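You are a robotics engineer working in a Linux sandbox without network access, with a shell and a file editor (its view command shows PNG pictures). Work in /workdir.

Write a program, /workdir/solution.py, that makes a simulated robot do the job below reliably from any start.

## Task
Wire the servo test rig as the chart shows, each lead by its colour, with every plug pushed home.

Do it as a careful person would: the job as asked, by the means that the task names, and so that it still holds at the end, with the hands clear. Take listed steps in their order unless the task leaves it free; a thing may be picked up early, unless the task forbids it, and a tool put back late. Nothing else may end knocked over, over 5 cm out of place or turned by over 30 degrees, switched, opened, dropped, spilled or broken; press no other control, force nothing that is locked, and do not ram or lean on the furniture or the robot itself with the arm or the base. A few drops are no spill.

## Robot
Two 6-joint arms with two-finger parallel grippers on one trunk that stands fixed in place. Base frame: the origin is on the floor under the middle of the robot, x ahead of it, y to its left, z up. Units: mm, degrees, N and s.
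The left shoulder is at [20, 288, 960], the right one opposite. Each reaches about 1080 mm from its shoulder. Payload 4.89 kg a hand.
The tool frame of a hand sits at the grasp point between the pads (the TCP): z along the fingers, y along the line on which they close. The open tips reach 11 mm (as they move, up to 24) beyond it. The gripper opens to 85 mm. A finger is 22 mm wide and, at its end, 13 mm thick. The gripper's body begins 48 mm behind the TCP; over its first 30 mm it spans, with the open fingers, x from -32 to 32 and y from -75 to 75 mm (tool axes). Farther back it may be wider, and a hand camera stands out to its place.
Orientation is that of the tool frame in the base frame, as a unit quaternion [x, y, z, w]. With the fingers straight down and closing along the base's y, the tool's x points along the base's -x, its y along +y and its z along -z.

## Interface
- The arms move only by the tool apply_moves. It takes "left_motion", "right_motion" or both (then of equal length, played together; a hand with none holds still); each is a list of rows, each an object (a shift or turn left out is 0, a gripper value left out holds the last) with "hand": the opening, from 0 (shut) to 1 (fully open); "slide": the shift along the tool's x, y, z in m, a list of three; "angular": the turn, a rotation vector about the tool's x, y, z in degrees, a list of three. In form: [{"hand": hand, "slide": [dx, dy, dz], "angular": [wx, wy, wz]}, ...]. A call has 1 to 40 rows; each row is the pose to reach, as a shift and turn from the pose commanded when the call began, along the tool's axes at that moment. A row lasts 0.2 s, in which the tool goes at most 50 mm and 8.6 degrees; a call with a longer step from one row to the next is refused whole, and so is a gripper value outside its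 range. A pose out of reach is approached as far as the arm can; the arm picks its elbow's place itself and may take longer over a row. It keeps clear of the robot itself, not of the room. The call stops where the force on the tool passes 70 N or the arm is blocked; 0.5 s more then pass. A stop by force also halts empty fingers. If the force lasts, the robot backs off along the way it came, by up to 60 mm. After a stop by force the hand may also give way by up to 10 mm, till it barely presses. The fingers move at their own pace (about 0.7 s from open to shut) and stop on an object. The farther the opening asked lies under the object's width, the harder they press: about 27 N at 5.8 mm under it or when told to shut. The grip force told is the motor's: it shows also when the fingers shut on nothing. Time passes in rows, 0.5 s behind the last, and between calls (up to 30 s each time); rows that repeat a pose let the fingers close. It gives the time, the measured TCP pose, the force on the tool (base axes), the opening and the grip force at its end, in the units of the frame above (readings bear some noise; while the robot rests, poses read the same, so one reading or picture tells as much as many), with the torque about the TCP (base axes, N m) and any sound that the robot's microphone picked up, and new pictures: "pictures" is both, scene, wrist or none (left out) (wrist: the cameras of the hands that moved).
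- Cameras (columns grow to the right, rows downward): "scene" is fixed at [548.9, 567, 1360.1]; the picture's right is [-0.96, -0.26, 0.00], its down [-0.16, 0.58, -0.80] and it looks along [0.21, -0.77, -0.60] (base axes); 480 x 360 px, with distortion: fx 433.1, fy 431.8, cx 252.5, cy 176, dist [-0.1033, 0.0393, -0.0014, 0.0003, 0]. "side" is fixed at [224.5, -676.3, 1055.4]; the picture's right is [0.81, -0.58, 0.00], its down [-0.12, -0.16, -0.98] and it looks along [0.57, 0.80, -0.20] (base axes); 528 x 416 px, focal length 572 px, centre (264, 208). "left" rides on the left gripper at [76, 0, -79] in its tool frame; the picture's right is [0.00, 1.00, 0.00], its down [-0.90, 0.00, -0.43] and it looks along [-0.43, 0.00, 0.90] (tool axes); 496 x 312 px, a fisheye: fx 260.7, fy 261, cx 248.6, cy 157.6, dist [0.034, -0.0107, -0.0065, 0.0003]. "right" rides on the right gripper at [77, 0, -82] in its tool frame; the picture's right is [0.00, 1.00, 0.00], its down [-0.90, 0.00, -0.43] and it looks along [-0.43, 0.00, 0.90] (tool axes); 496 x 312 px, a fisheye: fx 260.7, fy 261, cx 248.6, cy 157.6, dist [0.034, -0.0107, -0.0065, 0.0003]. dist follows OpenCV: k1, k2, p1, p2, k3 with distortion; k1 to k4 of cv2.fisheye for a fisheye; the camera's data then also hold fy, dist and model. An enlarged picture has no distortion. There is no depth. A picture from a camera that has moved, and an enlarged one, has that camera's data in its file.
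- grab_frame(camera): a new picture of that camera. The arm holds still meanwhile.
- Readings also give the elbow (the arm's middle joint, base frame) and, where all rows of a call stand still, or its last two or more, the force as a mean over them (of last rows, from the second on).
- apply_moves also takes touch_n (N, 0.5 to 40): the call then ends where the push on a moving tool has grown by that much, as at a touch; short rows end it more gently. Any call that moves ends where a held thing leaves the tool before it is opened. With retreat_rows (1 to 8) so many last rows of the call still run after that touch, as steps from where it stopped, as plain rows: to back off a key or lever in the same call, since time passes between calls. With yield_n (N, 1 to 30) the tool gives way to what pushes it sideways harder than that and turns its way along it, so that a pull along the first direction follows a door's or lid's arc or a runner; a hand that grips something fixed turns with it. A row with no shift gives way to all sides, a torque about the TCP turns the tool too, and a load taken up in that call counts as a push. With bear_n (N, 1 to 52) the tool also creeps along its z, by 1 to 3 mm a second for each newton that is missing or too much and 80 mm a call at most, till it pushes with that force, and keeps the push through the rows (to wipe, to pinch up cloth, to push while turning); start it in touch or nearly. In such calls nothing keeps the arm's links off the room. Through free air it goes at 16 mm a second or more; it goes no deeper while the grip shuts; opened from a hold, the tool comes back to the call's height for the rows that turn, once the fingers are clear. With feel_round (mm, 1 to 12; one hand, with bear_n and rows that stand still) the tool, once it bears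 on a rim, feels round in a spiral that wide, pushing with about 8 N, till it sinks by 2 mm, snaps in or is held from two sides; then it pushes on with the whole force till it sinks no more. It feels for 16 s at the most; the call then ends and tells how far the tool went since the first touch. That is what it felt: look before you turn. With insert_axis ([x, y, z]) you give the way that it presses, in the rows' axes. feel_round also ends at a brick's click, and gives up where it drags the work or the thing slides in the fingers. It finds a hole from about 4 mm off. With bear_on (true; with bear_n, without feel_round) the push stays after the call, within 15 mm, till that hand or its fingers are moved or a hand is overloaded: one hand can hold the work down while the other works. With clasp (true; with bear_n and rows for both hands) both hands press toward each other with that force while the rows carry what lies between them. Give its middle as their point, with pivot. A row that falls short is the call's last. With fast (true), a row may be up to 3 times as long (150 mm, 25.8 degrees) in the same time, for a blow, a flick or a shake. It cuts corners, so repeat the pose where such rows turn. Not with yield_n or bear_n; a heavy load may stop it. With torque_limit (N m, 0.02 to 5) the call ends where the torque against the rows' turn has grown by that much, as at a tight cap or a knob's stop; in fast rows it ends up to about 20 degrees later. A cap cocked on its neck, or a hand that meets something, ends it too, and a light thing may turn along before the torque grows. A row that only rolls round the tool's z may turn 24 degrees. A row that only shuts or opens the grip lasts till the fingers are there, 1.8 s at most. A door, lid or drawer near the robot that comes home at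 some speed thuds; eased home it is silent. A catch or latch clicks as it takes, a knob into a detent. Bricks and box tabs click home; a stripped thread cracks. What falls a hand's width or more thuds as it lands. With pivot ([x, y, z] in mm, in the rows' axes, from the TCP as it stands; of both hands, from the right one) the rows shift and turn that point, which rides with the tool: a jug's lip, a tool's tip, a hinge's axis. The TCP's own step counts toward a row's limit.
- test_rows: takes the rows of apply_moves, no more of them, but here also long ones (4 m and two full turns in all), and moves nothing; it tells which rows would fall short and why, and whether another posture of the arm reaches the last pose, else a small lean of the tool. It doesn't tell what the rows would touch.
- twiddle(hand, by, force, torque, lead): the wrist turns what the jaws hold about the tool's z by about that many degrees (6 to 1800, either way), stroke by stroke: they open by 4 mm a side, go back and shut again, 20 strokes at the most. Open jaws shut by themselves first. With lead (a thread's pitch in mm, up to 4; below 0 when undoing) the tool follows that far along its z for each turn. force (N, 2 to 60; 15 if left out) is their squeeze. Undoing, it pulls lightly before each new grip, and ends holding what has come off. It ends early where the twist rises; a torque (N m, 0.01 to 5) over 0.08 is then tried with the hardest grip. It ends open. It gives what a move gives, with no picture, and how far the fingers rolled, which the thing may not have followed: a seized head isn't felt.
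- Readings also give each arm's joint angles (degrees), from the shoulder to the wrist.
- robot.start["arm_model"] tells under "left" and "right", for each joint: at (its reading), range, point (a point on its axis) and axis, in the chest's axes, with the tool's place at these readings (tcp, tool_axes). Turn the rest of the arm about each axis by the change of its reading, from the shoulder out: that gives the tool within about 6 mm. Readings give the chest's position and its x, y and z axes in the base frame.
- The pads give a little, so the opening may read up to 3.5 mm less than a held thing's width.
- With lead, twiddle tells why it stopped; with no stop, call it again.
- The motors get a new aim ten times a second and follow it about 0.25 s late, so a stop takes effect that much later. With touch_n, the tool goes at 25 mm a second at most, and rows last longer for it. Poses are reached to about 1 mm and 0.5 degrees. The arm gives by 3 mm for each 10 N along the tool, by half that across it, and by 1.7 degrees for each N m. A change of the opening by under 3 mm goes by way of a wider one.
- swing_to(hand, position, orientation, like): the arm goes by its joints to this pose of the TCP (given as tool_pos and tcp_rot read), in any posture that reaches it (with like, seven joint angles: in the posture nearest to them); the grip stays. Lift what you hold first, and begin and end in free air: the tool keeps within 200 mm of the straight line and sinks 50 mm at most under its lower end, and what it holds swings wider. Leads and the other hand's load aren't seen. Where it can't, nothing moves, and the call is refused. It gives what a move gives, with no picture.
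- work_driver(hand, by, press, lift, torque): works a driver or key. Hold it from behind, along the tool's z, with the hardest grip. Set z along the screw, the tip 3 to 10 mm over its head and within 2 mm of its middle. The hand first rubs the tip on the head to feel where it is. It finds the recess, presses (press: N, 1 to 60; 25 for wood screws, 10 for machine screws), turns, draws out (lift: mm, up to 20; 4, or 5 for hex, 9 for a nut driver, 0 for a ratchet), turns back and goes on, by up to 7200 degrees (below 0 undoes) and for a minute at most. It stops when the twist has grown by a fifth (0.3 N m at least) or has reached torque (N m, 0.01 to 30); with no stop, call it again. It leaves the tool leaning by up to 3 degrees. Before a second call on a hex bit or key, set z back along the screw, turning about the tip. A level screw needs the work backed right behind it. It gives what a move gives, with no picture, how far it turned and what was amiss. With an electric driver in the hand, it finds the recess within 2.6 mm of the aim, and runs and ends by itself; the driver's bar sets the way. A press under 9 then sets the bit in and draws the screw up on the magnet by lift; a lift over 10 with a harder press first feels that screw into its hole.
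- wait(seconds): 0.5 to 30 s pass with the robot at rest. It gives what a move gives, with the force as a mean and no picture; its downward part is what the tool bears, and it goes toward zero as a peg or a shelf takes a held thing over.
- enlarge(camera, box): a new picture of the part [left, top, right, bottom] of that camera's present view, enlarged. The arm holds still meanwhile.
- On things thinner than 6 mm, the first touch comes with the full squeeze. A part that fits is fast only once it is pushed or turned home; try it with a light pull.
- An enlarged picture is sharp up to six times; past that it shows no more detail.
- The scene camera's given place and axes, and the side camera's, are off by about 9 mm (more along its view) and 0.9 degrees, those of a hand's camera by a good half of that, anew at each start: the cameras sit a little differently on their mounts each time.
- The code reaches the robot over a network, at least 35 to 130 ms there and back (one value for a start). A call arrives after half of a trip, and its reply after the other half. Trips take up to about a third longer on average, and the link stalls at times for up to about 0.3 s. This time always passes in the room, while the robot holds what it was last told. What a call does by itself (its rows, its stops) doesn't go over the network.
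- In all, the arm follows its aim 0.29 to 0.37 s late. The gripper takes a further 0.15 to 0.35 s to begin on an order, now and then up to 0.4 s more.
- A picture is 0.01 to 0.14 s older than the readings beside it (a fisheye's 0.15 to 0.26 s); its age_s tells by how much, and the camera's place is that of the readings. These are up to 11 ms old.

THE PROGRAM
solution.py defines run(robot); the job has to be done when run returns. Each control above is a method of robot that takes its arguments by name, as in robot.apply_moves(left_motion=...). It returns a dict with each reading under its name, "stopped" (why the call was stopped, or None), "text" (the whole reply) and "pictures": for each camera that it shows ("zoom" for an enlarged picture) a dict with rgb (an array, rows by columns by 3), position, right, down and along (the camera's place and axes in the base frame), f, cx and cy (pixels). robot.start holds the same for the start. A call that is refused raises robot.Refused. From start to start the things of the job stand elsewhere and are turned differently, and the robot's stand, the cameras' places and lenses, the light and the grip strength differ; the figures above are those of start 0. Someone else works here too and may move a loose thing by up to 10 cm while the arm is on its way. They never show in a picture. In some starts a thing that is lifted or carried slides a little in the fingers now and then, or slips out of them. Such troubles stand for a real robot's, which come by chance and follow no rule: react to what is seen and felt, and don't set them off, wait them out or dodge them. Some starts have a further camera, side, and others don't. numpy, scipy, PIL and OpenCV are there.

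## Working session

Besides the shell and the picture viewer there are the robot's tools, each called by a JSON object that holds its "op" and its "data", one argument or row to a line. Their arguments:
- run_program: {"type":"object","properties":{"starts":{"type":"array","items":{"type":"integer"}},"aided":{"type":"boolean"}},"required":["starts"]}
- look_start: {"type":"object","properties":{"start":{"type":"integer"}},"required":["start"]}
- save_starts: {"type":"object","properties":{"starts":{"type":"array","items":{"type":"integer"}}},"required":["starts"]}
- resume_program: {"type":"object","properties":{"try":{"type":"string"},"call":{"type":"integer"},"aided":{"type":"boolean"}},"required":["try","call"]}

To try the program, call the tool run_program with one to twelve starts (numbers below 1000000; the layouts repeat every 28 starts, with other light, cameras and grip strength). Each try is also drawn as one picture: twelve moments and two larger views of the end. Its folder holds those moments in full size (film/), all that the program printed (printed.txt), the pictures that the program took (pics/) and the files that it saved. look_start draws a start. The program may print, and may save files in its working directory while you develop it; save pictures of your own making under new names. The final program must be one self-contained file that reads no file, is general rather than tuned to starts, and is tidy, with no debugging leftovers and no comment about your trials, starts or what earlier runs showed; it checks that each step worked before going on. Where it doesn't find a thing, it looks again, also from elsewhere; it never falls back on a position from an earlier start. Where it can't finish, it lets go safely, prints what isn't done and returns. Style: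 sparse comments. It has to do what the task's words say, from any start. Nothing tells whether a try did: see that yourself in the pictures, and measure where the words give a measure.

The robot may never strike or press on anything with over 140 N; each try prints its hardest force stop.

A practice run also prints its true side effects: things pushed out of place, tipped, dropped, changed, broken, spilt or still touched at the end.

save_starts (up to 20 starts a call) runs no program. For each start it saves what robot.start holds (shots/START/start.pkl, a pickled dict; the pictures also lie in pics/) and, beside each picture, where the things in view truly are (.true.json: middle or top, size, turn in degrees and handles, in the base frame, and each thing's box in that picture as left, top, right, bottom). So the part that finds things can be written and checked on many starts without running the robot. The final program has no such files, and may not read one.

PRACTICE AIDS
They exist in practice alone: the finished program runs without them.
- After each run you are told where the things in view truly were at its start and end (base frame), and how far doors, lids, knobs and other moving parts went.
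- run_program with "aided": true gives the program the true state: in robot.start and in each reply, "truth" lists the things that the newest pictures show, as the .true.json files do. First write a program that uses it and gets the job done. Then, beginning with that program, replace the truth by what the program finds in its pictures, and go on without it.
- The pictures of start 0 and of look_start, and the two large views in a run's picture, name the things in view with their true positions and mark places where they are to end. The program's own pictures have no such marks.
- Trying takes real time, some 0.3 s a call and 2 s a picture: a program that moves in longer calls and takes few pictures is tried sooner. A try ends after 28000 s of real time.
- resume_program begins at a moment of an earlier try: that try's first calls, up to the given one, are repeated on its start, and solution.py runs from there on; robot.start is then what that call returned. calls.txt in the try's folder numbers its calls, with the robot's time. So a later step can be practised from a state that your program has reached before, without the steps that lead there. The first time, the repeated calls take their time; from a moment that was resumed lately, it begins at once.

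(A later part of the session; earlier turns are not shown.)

View /workdir/v/final_check.png

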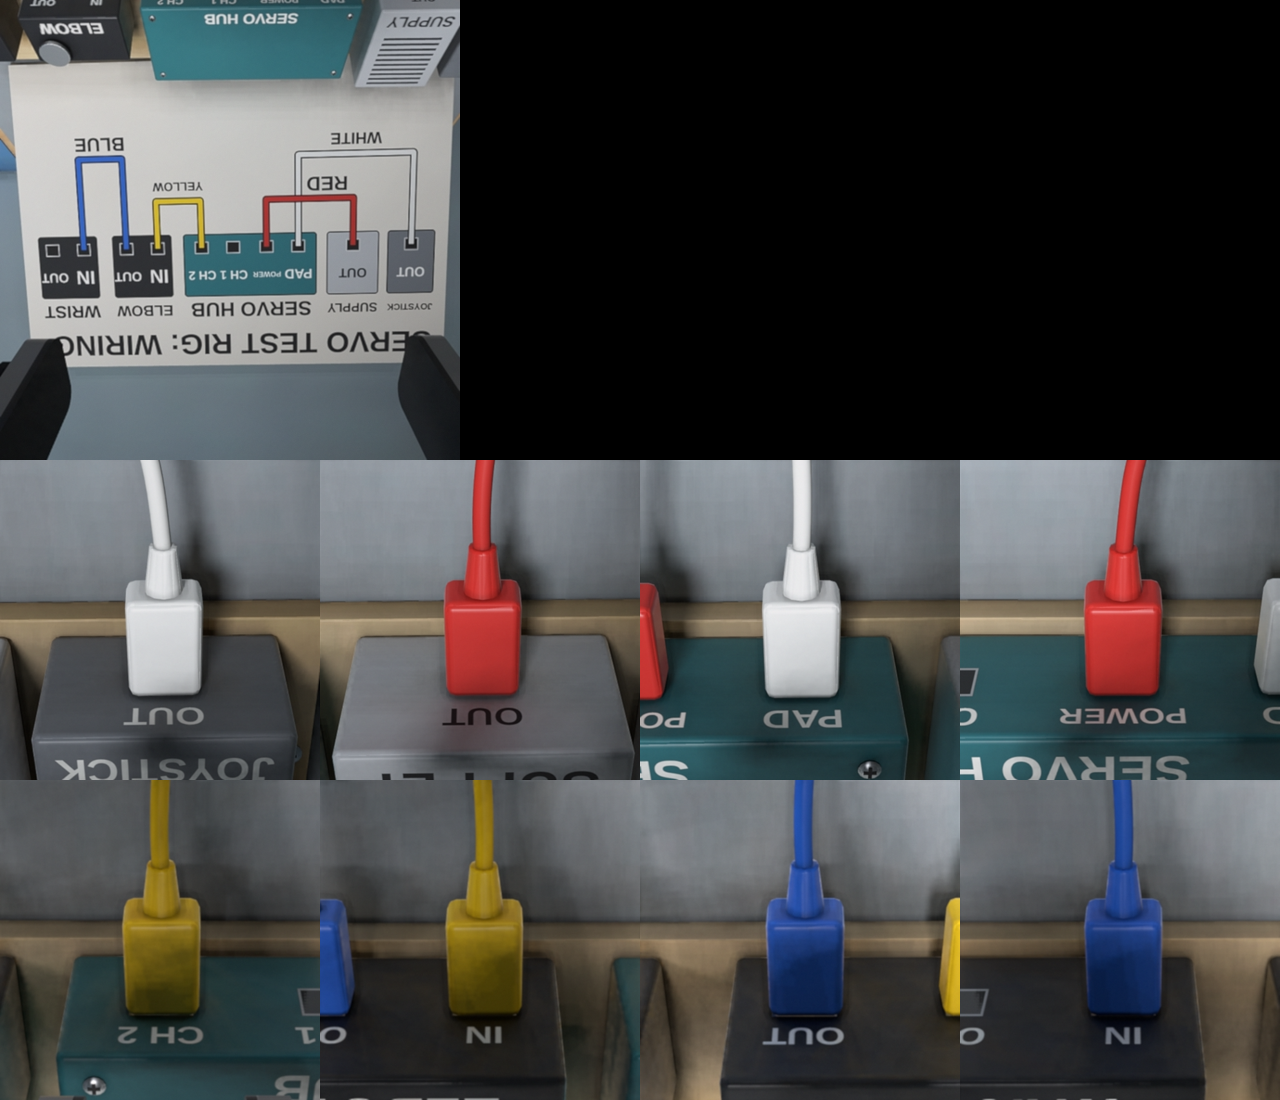

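{"op": "run_program", "data": {
  "starts": [1020,1021,1022,1023,1024,1025,1026,1027,1028,1029,1030,1031]
}}

```text
start 1020: the program ran to its end; ended at 522 s after 307 calls; force stops 0; side effects: none; picture: runs/024_start1020/film.png
truly, at the start (base frame, mm): white rig lead middle [634.0, 50.0, 745.0]; white rig plug middle [723.0, 89.0, 748.0], turned -87.0 degrees; white rig plug middle [727.0, 21.0, 748.0], turned -87.0 degrees; red rig lead middle [713.0, 50.0, 751.0]; red rig plug middle [800.0, 91.0, 748.0], turned -87.0 degrees; red rig plug middle [804.0, 23.0, 748.0], turned -87.0 degrees; yellow rig lead middle [659.0, -135.0, 745.0]; yellow rig plug middle [737.0, -75.0, 748.0], turned -73.0 degrees; yellow rig plug middle [758.0, -140.0, 748.0], turned -73.0 degrees; blue rig lead middle [669.0, -231.0, 745.0]; blue rig plug middle [768.0, -229.0, 748.0], turned -109.0 degrees; blue rig plug middle [746.0, -293.0, 748.0], turned -109.0 degrees; clear fan cover middle [743.0, -440.0, 753.0], turned 0.0 degrees; white cover spacer middle [898.0, -375.0, 758.0], turned 180.0 degrees; white cover spacer middle [898.0, -425.0, 758.0], turned 180.0 degrees; white cover spacer middle [898.0, -475.0, 758.0], turned 180.0 degrees
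truly, at the end (base frame, mm): white rig lead middle [764.0, 95.0, 757.0]; white rig plug middle [851.0, 161.0, 772.0], turned -90.0 degrees; white rig plug middle [850.0, 27.0, 771.0], turned -90.0 degrees; red rig lead middle [763.0, 40.0, 761.0]; red rig plug middle [851.0, 93.0, 772.0], turned -90.0 degrees; red rig plug middle [851.0, -10.0, 772.0], turned -90.0 degrees; yellow rig lead middle [761.0, -116.0, 758.0]; yellow rig plug middle [852.0, -88.0, 772.0], turned -90.0 degrees; yellow rig plug middle [852.0, -142.0, 772.0], turned -90.0 degrees; blue rig lead middle [761.0, -205.0, 758.0]; blue rig plug middle [852.0, -179.0, 772.0], turned -90.0 degrees; blue rig plug middle [852.0, -231.0, 772.0], turned -90.0 degrees; clear fan cover middle [743.0, -440.0, 753.0], turned 0.0 degrees

start 1021: the program ran to its end; ended at 560 s after 331 calls; force stops 0; side effects: none; picture: runs/024_start1021/film.png
truly, at the start (base frame, mm): white rig lead middle [716.0, 140.0, 745.0]; white rig plug middle [812.0, 156.0, 748.0], turned -102.0 degrees; white rig plug middle [798.0, 89.0, 748.0], turned -102.0 degrees; red rig lead middle [670.0, -18.0, 746.0]; red rig plug middle [762.0, 30.0, 748.0], turned -78.0 degrees; red rig plug middle [752.0, -18.0, 749.0], turned -63.0 degrees; yellow rig lead middle [683.0, -97.0, 746.0]; yellow rig plug middle [774.0, -97.0, 748.0], turned -114.0 degrees; yellow rig plug middle [768.0, -155.0, 748.0], turned -108.0 degrees; blue rig lead middle [698.0, -274.0, 745.0]; blue rig plug middle [784.0, -225.0, 748.0], turned -80.0 degrees; blue rig plug middle [796.0, -292.0, 748.0], turned -80.0 degrees; clear fan cover middle [743.0, -440.0, 753.0], turned 0.0 degrees; white cover spacer middle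 [898.0, -375.0, 758.0], turned 180.0 degrees; white cover spacer middle [898.0, -425.0, 758.0], turned 180.0 degrees; white cover spacer middle [898.0, -475.0, 758.0], turned 180.0 degrees
truly, at the end (base frame, mm): white rig lead middle [764.0, 95.0, 758.0]; white rig plug middle [851.0, 161.0, 772.0], turned -90.0 degrees; white rig plug middle [850.0, 27.0, 772.0], turned -90.0 degrees; red rig lead middle [764.0, 31.0, 758.0]; red rig plug middle [851.0, 93.0, 772.0], turned -90.0 degrees; red rig plug middle [850.0, -11.0, 773.0], turned -89.0 degrees; yellow rig lead middle [778.0, -76.0, 763.0]; yellow rig plug middle [852.0, -88.0, 772.0], turned -90.0 degrees; yellow rig plug middle [852.0, -142.0, 772.0], turned -90.0 degrees; blue rig lead middle [761.0, -205.0, 758.0]; blue rig plug middle [852.0, -180.0, 772.0], turned -90.0 degrees; blue rig plug middle [852.0, -231.0, 772.0], turned -90.0 degrees; clear fan cover middle [743.0, -440.0, 753.0], turned 0.0 degrees

start 1022: the program ran to its end; ended at 584 s after 333 calls; force stops 0; side effects: none; picture: runs/024_start1022/film.png
truly, at the start (base frame, mm): white rig lead middle [727.0, 253.0, 745.0]; white rig plug middle [801.0, 315.0, 748.0], turned -70.0 degrees; white rig plug middle [824.0, 251.0, 748.0], turned -71.0 degrees; red rig lead middle [728.0, 142.0, 745.0]; red rig plug middle [801.0, 206.0, 748.0], turned -69.0 degrees; red rig plug middle [825.0, 142.0, 748.0], turned -69.0 degrees; yellow rig lead middle [686.0, 59.0, 745.0]; yellow rig plug middle [786.0, 58.0, 748.0], turned -110.0 degrees; yellow rig plug middle [762.0, -5.0, 748.0], turned -111.0 degrees; blue rig lead middle [698.0, -95.0, 745.0]; blue rig plug middle [797.0, -84.0, 748.0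], turned -103.0 degrees; blue rig plug middle [781.0, -150.0, 748.0], turned -103.0 degrees; clear fan cover middle [743.0, -290.0, 753.0], turned 0.0 degrees; white cover spacer middle [898.0, -225.0, 758.0], turned 180.0 degrees; white cover spacer middle [898.0, -275.0, 758.0], turned 180.0 degrees
truly, at the end (base frame, mm): white rig lead middle [764.0, 245.0, 759.0]; white rig plug middle [851.0, 312.0, 772.0], turned -90.0 degrees; white rig plug middle [851.0, 178.0, 772.0], turned -90.0 degrees; red rig lead middle [762.0, 191.0, 757.0]; red rig plug middle [851.0, 243.0, 772.0], turned -90.0 degrees; red rig plug middle [851.0, 140.0, 772.0], turned -90.0 degrees; yellow rig lead middle [761.0, 36.0, 758.0]; yellow rig plug middle [853.0, 62.0, 772.0], turned -90.0 degrees; yellow rig plug middle [853.0, 9.0, 772.0], turned -90.0 degrees; blue rig lead middle [761.0, -54.0, 758.0]; blue rig plug middle [853.0, -29.0, 772.0], turned -90.0 degrees; blue rig plug middle [853.0, -81.0, 772.0], turned -90.0 degrees; clear fan cover middle [743.0, -290.0, 753.0], turned 0.0 degrees

start 1023: the program ran to its end; ended at 532 s after 310 calls; force stops 0; side effects: none; picture: runs/024_start1023/film.png
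truly, at the start (base frame, mm): white rig lead middle [600.0, 181.0, 743.0]; white rig plug middle [678.0, 238.0, 748.0], turned -75.0 degrees; white rig plug middle [696.0, 173.0, 748.0], turned -75.0 degrees; red rig lead middle [715.0, 214.0, 745.0]; red rig plug middle [805.0, 266.0, 748.0], turned -106.0 degrees; red rig plug middle [786.0, 200.0, 748.0], turned -106.0 degrees; yellow rig lead middle [709.0, 4.0, 745.0]; yellow rig plug middle [794.0, 55.0, 748.0], turned -81.0 degrees; yellow rig plug middle [806.0, -12.0, 748.0], turned -77.0 degrees; blue rig lead middle [665.0, -98.0, 745.0]; blue rig plug middle [756.0, -81.0, 748.0], turned -101.0 degrees; blue rig plug middle [759.0, -127.0, 748.0], turned -91.0 degrees; clear fan cover middle [743.0, -290.0, 753.0], turned 0.0 degrees
truly, at the end (base frame, mm): white rig lead middle [764.0, 245.0, 758.0]; white rig plug middle [851.0, 312.0, 772.0], turned -90.0 degrees; white rig plug middle [851.0, 178.0, 772.0], turned -90.0 degrees; red rig lead middle [769.0, 166.0, 756.0]; red rig plug middle [851.0, 243.0, 772.0], turned -90.0 degrees; red rig plug middle [850.0, 140.0, 771.0], turned -90.0 degrees; yellow rig lead middle [761.0, 35.0, 758.0]; yellow rig plug middle [853.0, 62.0, 772.0], turned -90.0 degrees; yellow rig plug middle [852.0, 9.0, 772.0], turned -90.0 degrees; blue rig lead middle [761.0, -54.0, 758.0]; blue rig plug middle [852.0, -29.0, 772.0], turned -90.0 degrees; blue rig plug middle [853.0, -81.0, 772.0], turned -90.0 degrees; clear fan cover middle [743.0, -290.0, 753.0], turned 0.0 degrees

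start 1024: the program ran to its end; ended at 525 s after 313 calls; force stops 0; side effects: none; picture: runs/024_start1024/film.png
truly, at the start (base frame, mm): white rig lead middle [607.0, 166.0, 744.0]; white rig plug middle [703.0, 185.0, 748.0], turned -99.0 degrees; white rig plug middle [691.0, 118.0, 748.0], turned -100.0 degrees; red rig lead middle [710.0, 140.0, 745.0]; red rig plug middle [799.0, 194.0, 748.0], turned -94.0 degrees; red rig plug middle [795.0, 126.0, 748.0], turned -94.0 degrees; yellow rig lead middle [686.0, 22.0, 745.0]; yellow rig plug middle [784.0, 30.0, 748.0], turned -106.0 degrees; yellow rig plug middle [766.0, -36.0, 748.0], turned -106.0 degrees; blue rig lead middle [636.0, -176.0, 745.0]; blue rig plug middle [694.0, -95.0, 748.0], turned -56.0 degrees; blue rig plug middle [732.0, -152.0, 748.0], turned -56.0 degrees; clear fan cover middle [743.0, -340.0, 753.0], turned 0.0 degrees; white cover spacer middle [898.0, -275.0, 758.0], turned 180.0 degrees; white cover spacer middle [898.0, -325.0, 758.0], turned 180.0 degrees; white cover spacer middle [898.0, -375.0, 758.0], turned 180.0 degrees
truly, at the end (base frame, mm): white rig lead middle [764.0, 195.0, 758.0]; white rig plug middle [851.0, 261.0, 772.0], turned -90.0 degrees; white rig plug middle [851.0, 127.0, 772.0], turned -90.0 degrees; red rig lead middle [766.0, 121.0, 757.0]; red rig plug middle [851.0, 193.0, 772.0], turned -90.0 degrees; red rig plug middle [851.0, 90.0, 772.0], turned -90.0 degrees; yellow rig lead middle [761.0, -16.0, 758.0]; yellow rig plug middle [853.0, 12.0, 772.0], turned -90.0 degrees; yellow rig plug middle [852.0, -42.0, 772.0], turned -90.0 degrees; blue rig lead middle [761.0, -104.0, 758.0]; blue rig plug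 middle [852.0, -79.0, 772.0], turned -90.0 degrees; blue rig plug middle [852.0, -131.0, 772.0], turned -90.0 degrees; clear fan cover middle [743.0, -340.0, 753.0], turned 0.0 degrees

start 1025: the program ran to its end; ended at 534 s after 316 calls; force stops 0; side effects: none; picture: runs/024_start1025/film.png
truly, at the start (base frame, mm): white rig lead middle [702.0, 309.0, 745.0]; white rig plug middle [802.0, 301.0, 748.0], turned -109.0 degrees; white rig plug middle [771.0, 248.0, 748.0], turned -111.0 degrees; red rig lead middle [724.0, 189.0, 745.0]; red rig plug middle [820.0, 185.0, 748.0], turned -111.0 degrees; red rig plug middle [796.0, 122.0, 748.0], turned -113.0 degrees; yellow rig lead middle [672.0, 73.0, 745.0]; yellow rig plug middle [771.0, 71.0, 748.0], turned -112.0 degrees; yellow rig plug middle [745.0, 7.0, 748.0], turned -112.0 degrees; blue rig lead middle [729.0, -88.0, 745.0]; blue rig plug middle [816.0, -41.0, 748.0], turned -82.0 degrees; blue rig plug middle [826.0, -108.0, 748.0], turned -82.0 degrees; clear fan cover middle [743.0, -290.0, 753.0], turned 0.0 degrees
truly, at the end (base frame, mm): white rig lead middle [764.0, 245.0, 759.0]; white rig plug middle [851.0, 312.0, 772.0], turned -90.0 degrees; white rig plug middle [851.0, 178.0, 772.0], turned -90.0 degrees; red rig lead middle [762.0, 192.0, 758.0]; red rig plug middle [851.0, 243.0, 772.0], turned -90.0 degrees; red rig plug middle [851.0, 140.0, 772.0], turned -90.0 degrees; yellow rig lead middle [761.0, 34.0, 758.0]; yellow rig plug middle [853.0, 62.0, 772.0], turned -90.0 degrees; yellow rig plug middle [853.0, 8.0, 772.0], turned -90.0 degrees; blue rig lead middle [761.0, -55.0, 758.0]; blue rig plug middle [852.0, -29.0, 772.0],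 turned -90.0 degrees; blue rig plug middle [852.0, -81.0, 772.0], turned -90.0 degrees; clear fan cover middle [743.0, -290.0, 753.0], turned 0.0 degrees

start 1026: the program ran to its end; ended at 562 s after 330 calls; force stops 0; side effects: none; picture: runs/024_start1026/film.png
truly, at the start (base frame, mm): white rig lead middle [640.0, 205.0, 745.0]; white rig plug middle [737.0, 200.0, 748.0], turned -114.0 degrees; white rig plug middle [710.0, 138.0, 748.0], turned -114.0 degrees; red rig lead middle [733.0, 89.0, 745.0]; red rig plug middle [815.0, 148.0, 748.0], turned -79.0 degrees; red rig plug middle [827.0, 81.0, 748.0], turned -79.0 degrees; yellow rig lead middle [740.0, -44.0, 748.0]; yellow rig plug middle [834.0, -16.0, 748.0], turned -95.0 degrees; yellow rig plug middle [829.0, -84.0, 748.0], turned -95.0 degrees; blue rig lead middle [631.0, -117.0, 745.0]; blue rig plug middle [721.0, -76.0, 748.0], turned -86.0 degrees; blue rig plug middle [727.0, -144.0, 748.0], turned -86.0 degrees; clear fan cover middle [743.0, -390.0, 753.0], turned 0.0 degrees; white cover spacer middle [898.0, -325.0, 758.0], turned 180.0 degrees
truly, at the end (base frame, mm): white rig lead middle [764.0, 145.0, 759.0]; white rig plug middle [851.0, 211.0, 772.0], turned -90.0 degrees; white rig plug middle [851.0, 78.0, 772.0], turned -90.0 degrees; red rig lead middle [763.0, 84.0, 758.0]; red rig plug middle [851.0, 143.0, 772.0], turned -90.0 degrees; red rig plug middle [851.0, 40.0, 772.0], turned -90.0 degrees; yellow rig lead middle [762.0, -67.0, 759.0]; yellow rig plug middle [852.0, -38.0, 772.0], turned -90.0 degrees; yellow rig plug middle [852.0, -91.0, 772.0], turned -90.0 degrees; blue rig lead middle [761.0, -155.0, 758.0]; blue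 rig plug middle [852.0, -129.0, 772.0], turned -90.0 degrees; blue rig plug middle [852.0, -181.0, 772.0], turned -90.0 degrees; clear fan cover middle [743.0, -390.0, 753.0], turned 0.0 degrees

start 1027: the program ran to its end; ended at 531 s after 318 calls; force stops 0; side effects: none; picture: runs/024_start1027/film.png
truly, at the start (base frame, mm): white rig lead middle [643.0, 81.0, 745.0]; white rig plug middle [712.0, 150.0, 748.0], turned -66.0 degrees; white rig plug middle [740.0, 88.0, 748.0], turned -66.0 degrees; red rig lead middle [738.0, -6.0, 745.0]; red rig plug middle [819.0, 48.0, 748.0], turned -77.0 degrees; red rig plug middle [834.0, -18.0, 748.0], turned -77.0 degrees; yellow rig lead middle [648.0, -144.0, 745.0]; yellow rig plug middle [717.0, -74.0, 748.0], turned -65.0 degrees; yellow rig plug middle [746.0, -135.0, 748.0], turned -65.0 degrees; blue rig lead middle [624.0, -237.0, 745.0]; blue rig plug middle [711.0, -189.0, 748.0], turned -81.0 degrees; blue rig plug middle [721.0, -257.0, 748.0], turned -81.0 degrees; clear fan cover middle [743.0, -440.0, 753.0], turned 0.0 degrees
truly, at the end (base frame, mm): white rig lead middle [764.0, 94.0, 759.0]; white rig plug middle [851.0, 161.0, 772.0], turned -90.0 degrees; white rig plug middle [851.0, 27.0, 772.0], turned -90.0 degrees; red rig lead middle [762.0, 41.0, 757.0]; red rig plug middle [851.0, 93.0, 772.0], turned -90.0 degrees; red rig plug middle [851.0, -10.0, 772.0], turned -90.0 degrees; yellow rig lead middle [761.0, -116.0, 758.0]; yellow rig plug middle [853.0, -88.0, 772.0], turned -90.0 degrees; yellow rig plug middle [852.0, -141.0, 772.0], turned -90.0 degrees; blue rig lead middle [761.0, -205.0, 758.0]; blue rig plug middle [852.0, -179.0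, 772.0], turned -90.0 degrees; blue rig plug middle [852.0, -231.0, 772.0], turned -90.0 degrees; clear fan cover middle [743.0, -440.0, 753.0], turned 0.0 degrees

start 1028: the program ran to its end; ended at 514 s after 291 calls; force stops 0; side effects: none; picture: runs/024_start1028/film.png
truly, at the start (base frame, mm): white rig lead middle [732.0, 236.0, 745.0]; white rig plug middle [829.0, 232.0, 748.0], turned -113.0 degrees; white rig plug middle [802.0, 170.0, 748.0], turned -113.0 degrees; red rig lead middle [748.0, 10.0, 745.0]; red rig plug middle [808.0, 21.0, 748.0], turned -65.0 degrees; red rig plug middle [837.0, -41.0, 748.0], turned -65.0 degrees; yellow rig lead middle [639.0, -65.0, 745.0]; yellow rig plug middle [723.0, -12.0, 748.0], turned -78.0 degrees; yellow rig plug middle [737.0, -78.0, 748.0], turned -78.0 degrees; blue rig lead middle [712.0, -252.0, 745.0]; blue rig plug middle [786.0, -185.0, 748.0], turned -68.0 degrees; blue rig plug middle [811.0, -248.0, 748.0], turned -68.0 degrees; clear fan cover middle [743.0, -390.0, 753.0], turned 0.0 degrees; white cover spacer middle [898.0, -325.0, 758.0], turned 180.0 degrees; white cover spacer middle [898.0, -375.0, 758.0], turned 180.0 degrees; white cover spacer middle [898.0, -425.0, 758.0], turned 180.0 degrees
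truly, at the end (base frame, mm): white rig lead middle [765.0, 141.0, 759.0]; white rig plug middle [851.0, 212.0, 772.0], turned -90.0 degrees; white rig plug middle [851.0, 78.0, 772.0], turned -90.0 degrees; red rig lead middle [775.0, 124.0, 758.0]; red rig plug middle [851.0, 143.0, 772.0], turned -90.0 degrees; red rig plug middle [851.0, 40.0, 772.0], turned -90.0 degrees; yellow rig lead middle [761.0, -66.0, 758.0]; yellow rig plug middle [853.0, -38.0, 772.0], turned -90.0 degrees; yellow rig plug middle [852.0, -91.0, 772.0], turned -90.0 degrees; blue rig lead middle [761.0, -155.0, 758.0]; blue rig plug middle [852.0, -129.0, 772.0], turned -90.0 degrees; blue rig plug middle [852.0, -181.0, 772.0], turned -90.0 degrees; clear fan cover middle [743.0, -390.0, 753.0], turned 0.0 degrees

start 1029: the program ran to its end; ended at 583 s after 334 calls; force stops 0; side effects: none; picture: runs/024_start1029/film.png
truly, at the start (base frame, mm): white rig lead middle [712.0, 309.0, 745.0]; white rig plug middle [808.0, 323.0, 748.0], turned -102.0 degrees; white rig plug middle [794.0, 257.0, 748.0], turned -102.0 degrees; red rig lead middle [716.0, 148.0, 745.0]; red rig plug middle [805.0, 178.0, 748.0], turned -86.0 degrees; red rig plug middle [809.0, 110.0, 748.0], turned -87.0 degrees; yellow rig lead middle [624.0, 43.0, 745.0]; yellow rig plug middle [715.0, 93.0, 748.0], turned -73.0 degrees; yellow rig plug middle [699.0, 64.0, 748.0], turned -52.0 degrees; blue rig lead middle [702.0, -65.0, 745.0]; blue rig plug middle [795.0, -27.0, 748.0], turned -84.0 degrees; blue rig plug middle [795.0, -92.0, 748.0], turned -90.0 degrees; clear fan cover middle [743.0, -290.0, 753.0], turned 0.0 degrees
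truly, at the end (base frame, mm): white rig lead middle [764.0, 245.0, 759.0]; white rig plug middle [851.0, 312.0, 772.0], turned -90.0 degrees; white rig plug middle [851.0, 178.0, 772.0], turned -90.0 degrees; red rig lead middle [762.0, 200.0, 758.0]; red rig plug middle [851.0, 243.0, 772.0], turned -90.0 degrees; red rig plug middle [851.0, 140.0, 772.0], turned -90.0 degrees; yellow rig lead middle [761.0, 35.0, 758.0]; yellow rig plug middle [853.0, 62.0, 772.0], turned -90.0 degrees; yellow rig plug middle [853.0, 9.0, 772.0], turned -90.0 degrees; blue rig lead middle [761.0, -54.0, 757.0]; blue rig plug middle [852.0, -29.0, 772.0], turned -90.0 degrees; blue rig plug middle [853.0, -81.0, 772.0], turned -90.0 degrees; clear fan cover middle [743.0, -290.0, 753.0], turned 0.0 degrees

start 1030: the program ran to its end; ended at 553 s after 337 calls; force stops 0; side effects: none; picture: runs/024_start1030/film.png
truly, at the start (base frame, mm): white rig lead middle [694.0, 149.0, 745.0]; white rig plug middle [776.0, 202.0, 748.0], turned -77.0 degrees; white rig plug middle [790.0, 136.0, 748.0], turned -77.0 degrees; red rig lead middle [712.0, 59.0, 745.0]; red rig plug middle [803.0, 95.0, 748.0], turned -88.0 degrees; red rig plug middle [804.0, 27.0, 748.0], turned -88.0 degrees; yellow rig lead middle [658.0, -18.0, 745.0]; yellow rig plug middle [756.0, -12.0, 748.0], turned -107.0 degrees; yellow rig plug middle [737.0, -77.0, 748.0], turned -107.0 degrees; blue rig lead middle [692.0, -170.0, 745.0]; blue rig plug middle [788.0, -145.0, 748.0], turned -95.0 degrees; blue rig plug middle [781.0, -213.0, 748.0], turned -95.0 degrees; clear fan cover middle [743.0, -390.0, 753.0], turned 0.0 degrees; white cover spacer middle [898.0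, -325.0, 758.0], turned 180.0 degrees; white cover spacer middle [898.0, -375.0, 758.0], turned 180.0 degrees; white cover spacer middle [898.0, -425.0, 758.0], turned 180.0 degrees
truly, at the end (base frame, mm): white rig lead middle [764.0, 145.0, 759.0]; white rig plug middle [851.0, 212.0, 772.0], turned -90.0 degrees; white rig plug middle [851.0, 78.0, 772.0], turned -90.0 degrees; red rig lead middle [762.0, 92.0, 757.0]; red rig plug middle [851.0, 143.0, 772.0], turned -90.0 degrees; red rig plug middle [851.0, 40.0, 772.0], turned -90.0 degrees; yellow rig lead middle [761.0, -66.0, 758.0]; yellow rig plug middle [853.0, -38.0, 772.0], turned -90.0 degrees; yellow rig plug middle [853.0, -91.0, 772.0], turned -90.0 degrees; blue rig lead middle [761.0, -154.0, 758.0]; blue rig plug middle [852.0, -129.0, 772.0], turned -90.0 degrees; blue rig plug middle [852.0, -181.0, 772.0], turned -90.0 degrees; clear fan cover middle [743.0, -390.0, 753.0], turned 0.0 degrees

start 1031: the program ran to its end; ended at 559 s after 335 calls; force stops 0; side effects: none; picture: runs/024_start1031/film.png
truly, at the start (base frame, mm): white rig lead middle [734.0, 174.0, 745.0]; white rig plug middle [820.0, 218.0, 748.0], turned -84.0 degrees; white rig plug middle [828.0, 150.0, 748.0], turned -84.0 degrees; red rig lead middle [717.0, 32.0, 746.0]; red rig plug middle [799.0, 81.0, 748.0], turned -78.0 degrees; red rig plug middle [814.0, 16.0, 748.0], turned -82.0 degrees; yellow rig lead middle [713.0, -27.0, 746.0]; yellow rig plug middle [811.0, -35.0, 748.0], turned -116.0 degrees; yellow rig plug middle [783.0, -96.0, 748.0], turned -114.0 degrees; blue rig lead middle [659.0, -196.0, 745.0]; blue rig plug middle [749.0, -156.0, 748.0],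 turned -86.0 degrees; blue rig plug middle [754.0, -224.0, 748.0], turned -86.0 degrees; clear fan cover middle [743.0, -390.0, 753.0], turned 0.0 degrees; white cover spacer middle [898.0, -325.0, 758.0], turned 180.0 degrees; white cover spacer middle [898.0, -375.0, 758.0], turned 180.0 degrees
truly, at the end (base frame, mm): white rig lead middle [764.0, 145.0, 757.0]; white rig plug middle [851.0, 211.0, 772.0], turned -90.0 degrees; white rig plug middle [851.0, 78.0, 772.0], turned -90.0 degrees; red rig lead middle [773.0, 62.0, 759.0]; red rig plug middle [851.0, 143.0, 772.0], turned -90.0 degrees; red rig plug middle [851.0, 40.0, 772.0], turned -90.0 degrees; yellow rig lead middle [766.0, -45.0, 758.0]; yellow rig plug middle [852.0, -38.0, 772.0], turned -90.0 degrees; yellow rig plug middle [852.0, -91.0, 772.0], turned -90.0 degrees; blue rig lead middle [761.0, -154.0, 758.0]; blue rig plug middle [852.0, -129.0, 772.0], turned -90.0 degrees; blue rig plug middle [852.0, -181.0, 772.0], turned -90.0 degrees; clear fan cover middle [743.0, -390.0, 753.0], turned 0.0 degrees
```

```bash
cd /workdir && for r in runs/024_*; do echo "== $r: $(cat $r/printed.txt | tr '\n' '|' | cut -c1-400)"; done; python3 - <<'E'
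import glob
from PIL import Image
z=[f for f in sorted(glob.glob('runs/024_start1021/pics/*.png')) if 'zoom' in f]
sheet=Image.new('RGB',(1280,1040))
im=Image.open('runs/024_start1021/film.png').crop((0,600,1280,1000)); sheet.paste(im,(0,640))
for i,f in enumerate(z[-8:]):
    im=Image.open(f); im.thumbnail((320,320)); sheet.paste(im,(320*(i%4),320*(i//4)))
sheet.save('v/final_check2.png')
E
head -5 runs/024_start1021/calls.txt | cut -c1-200
```

```text
== runs/024_start1020: 
== runs/024_start1021: 
== runs/024_start1022: 
== runs/024_start1023: 
== runs/024_start1024: 
== runs/024_start1025: 
== runs/024_start1026: 
== runs/024_start1027: 
== runs/024_start1028: 
== runs/024_start1029: 
== runs/024_start1030: 
== runs/024_start1031: 
1 1.0 s apply_moves
2 1.9 s apply_moves
3 3.4 s apply_moves
4 5.2 s apply_moves
5 5.3 s grab_frame
```

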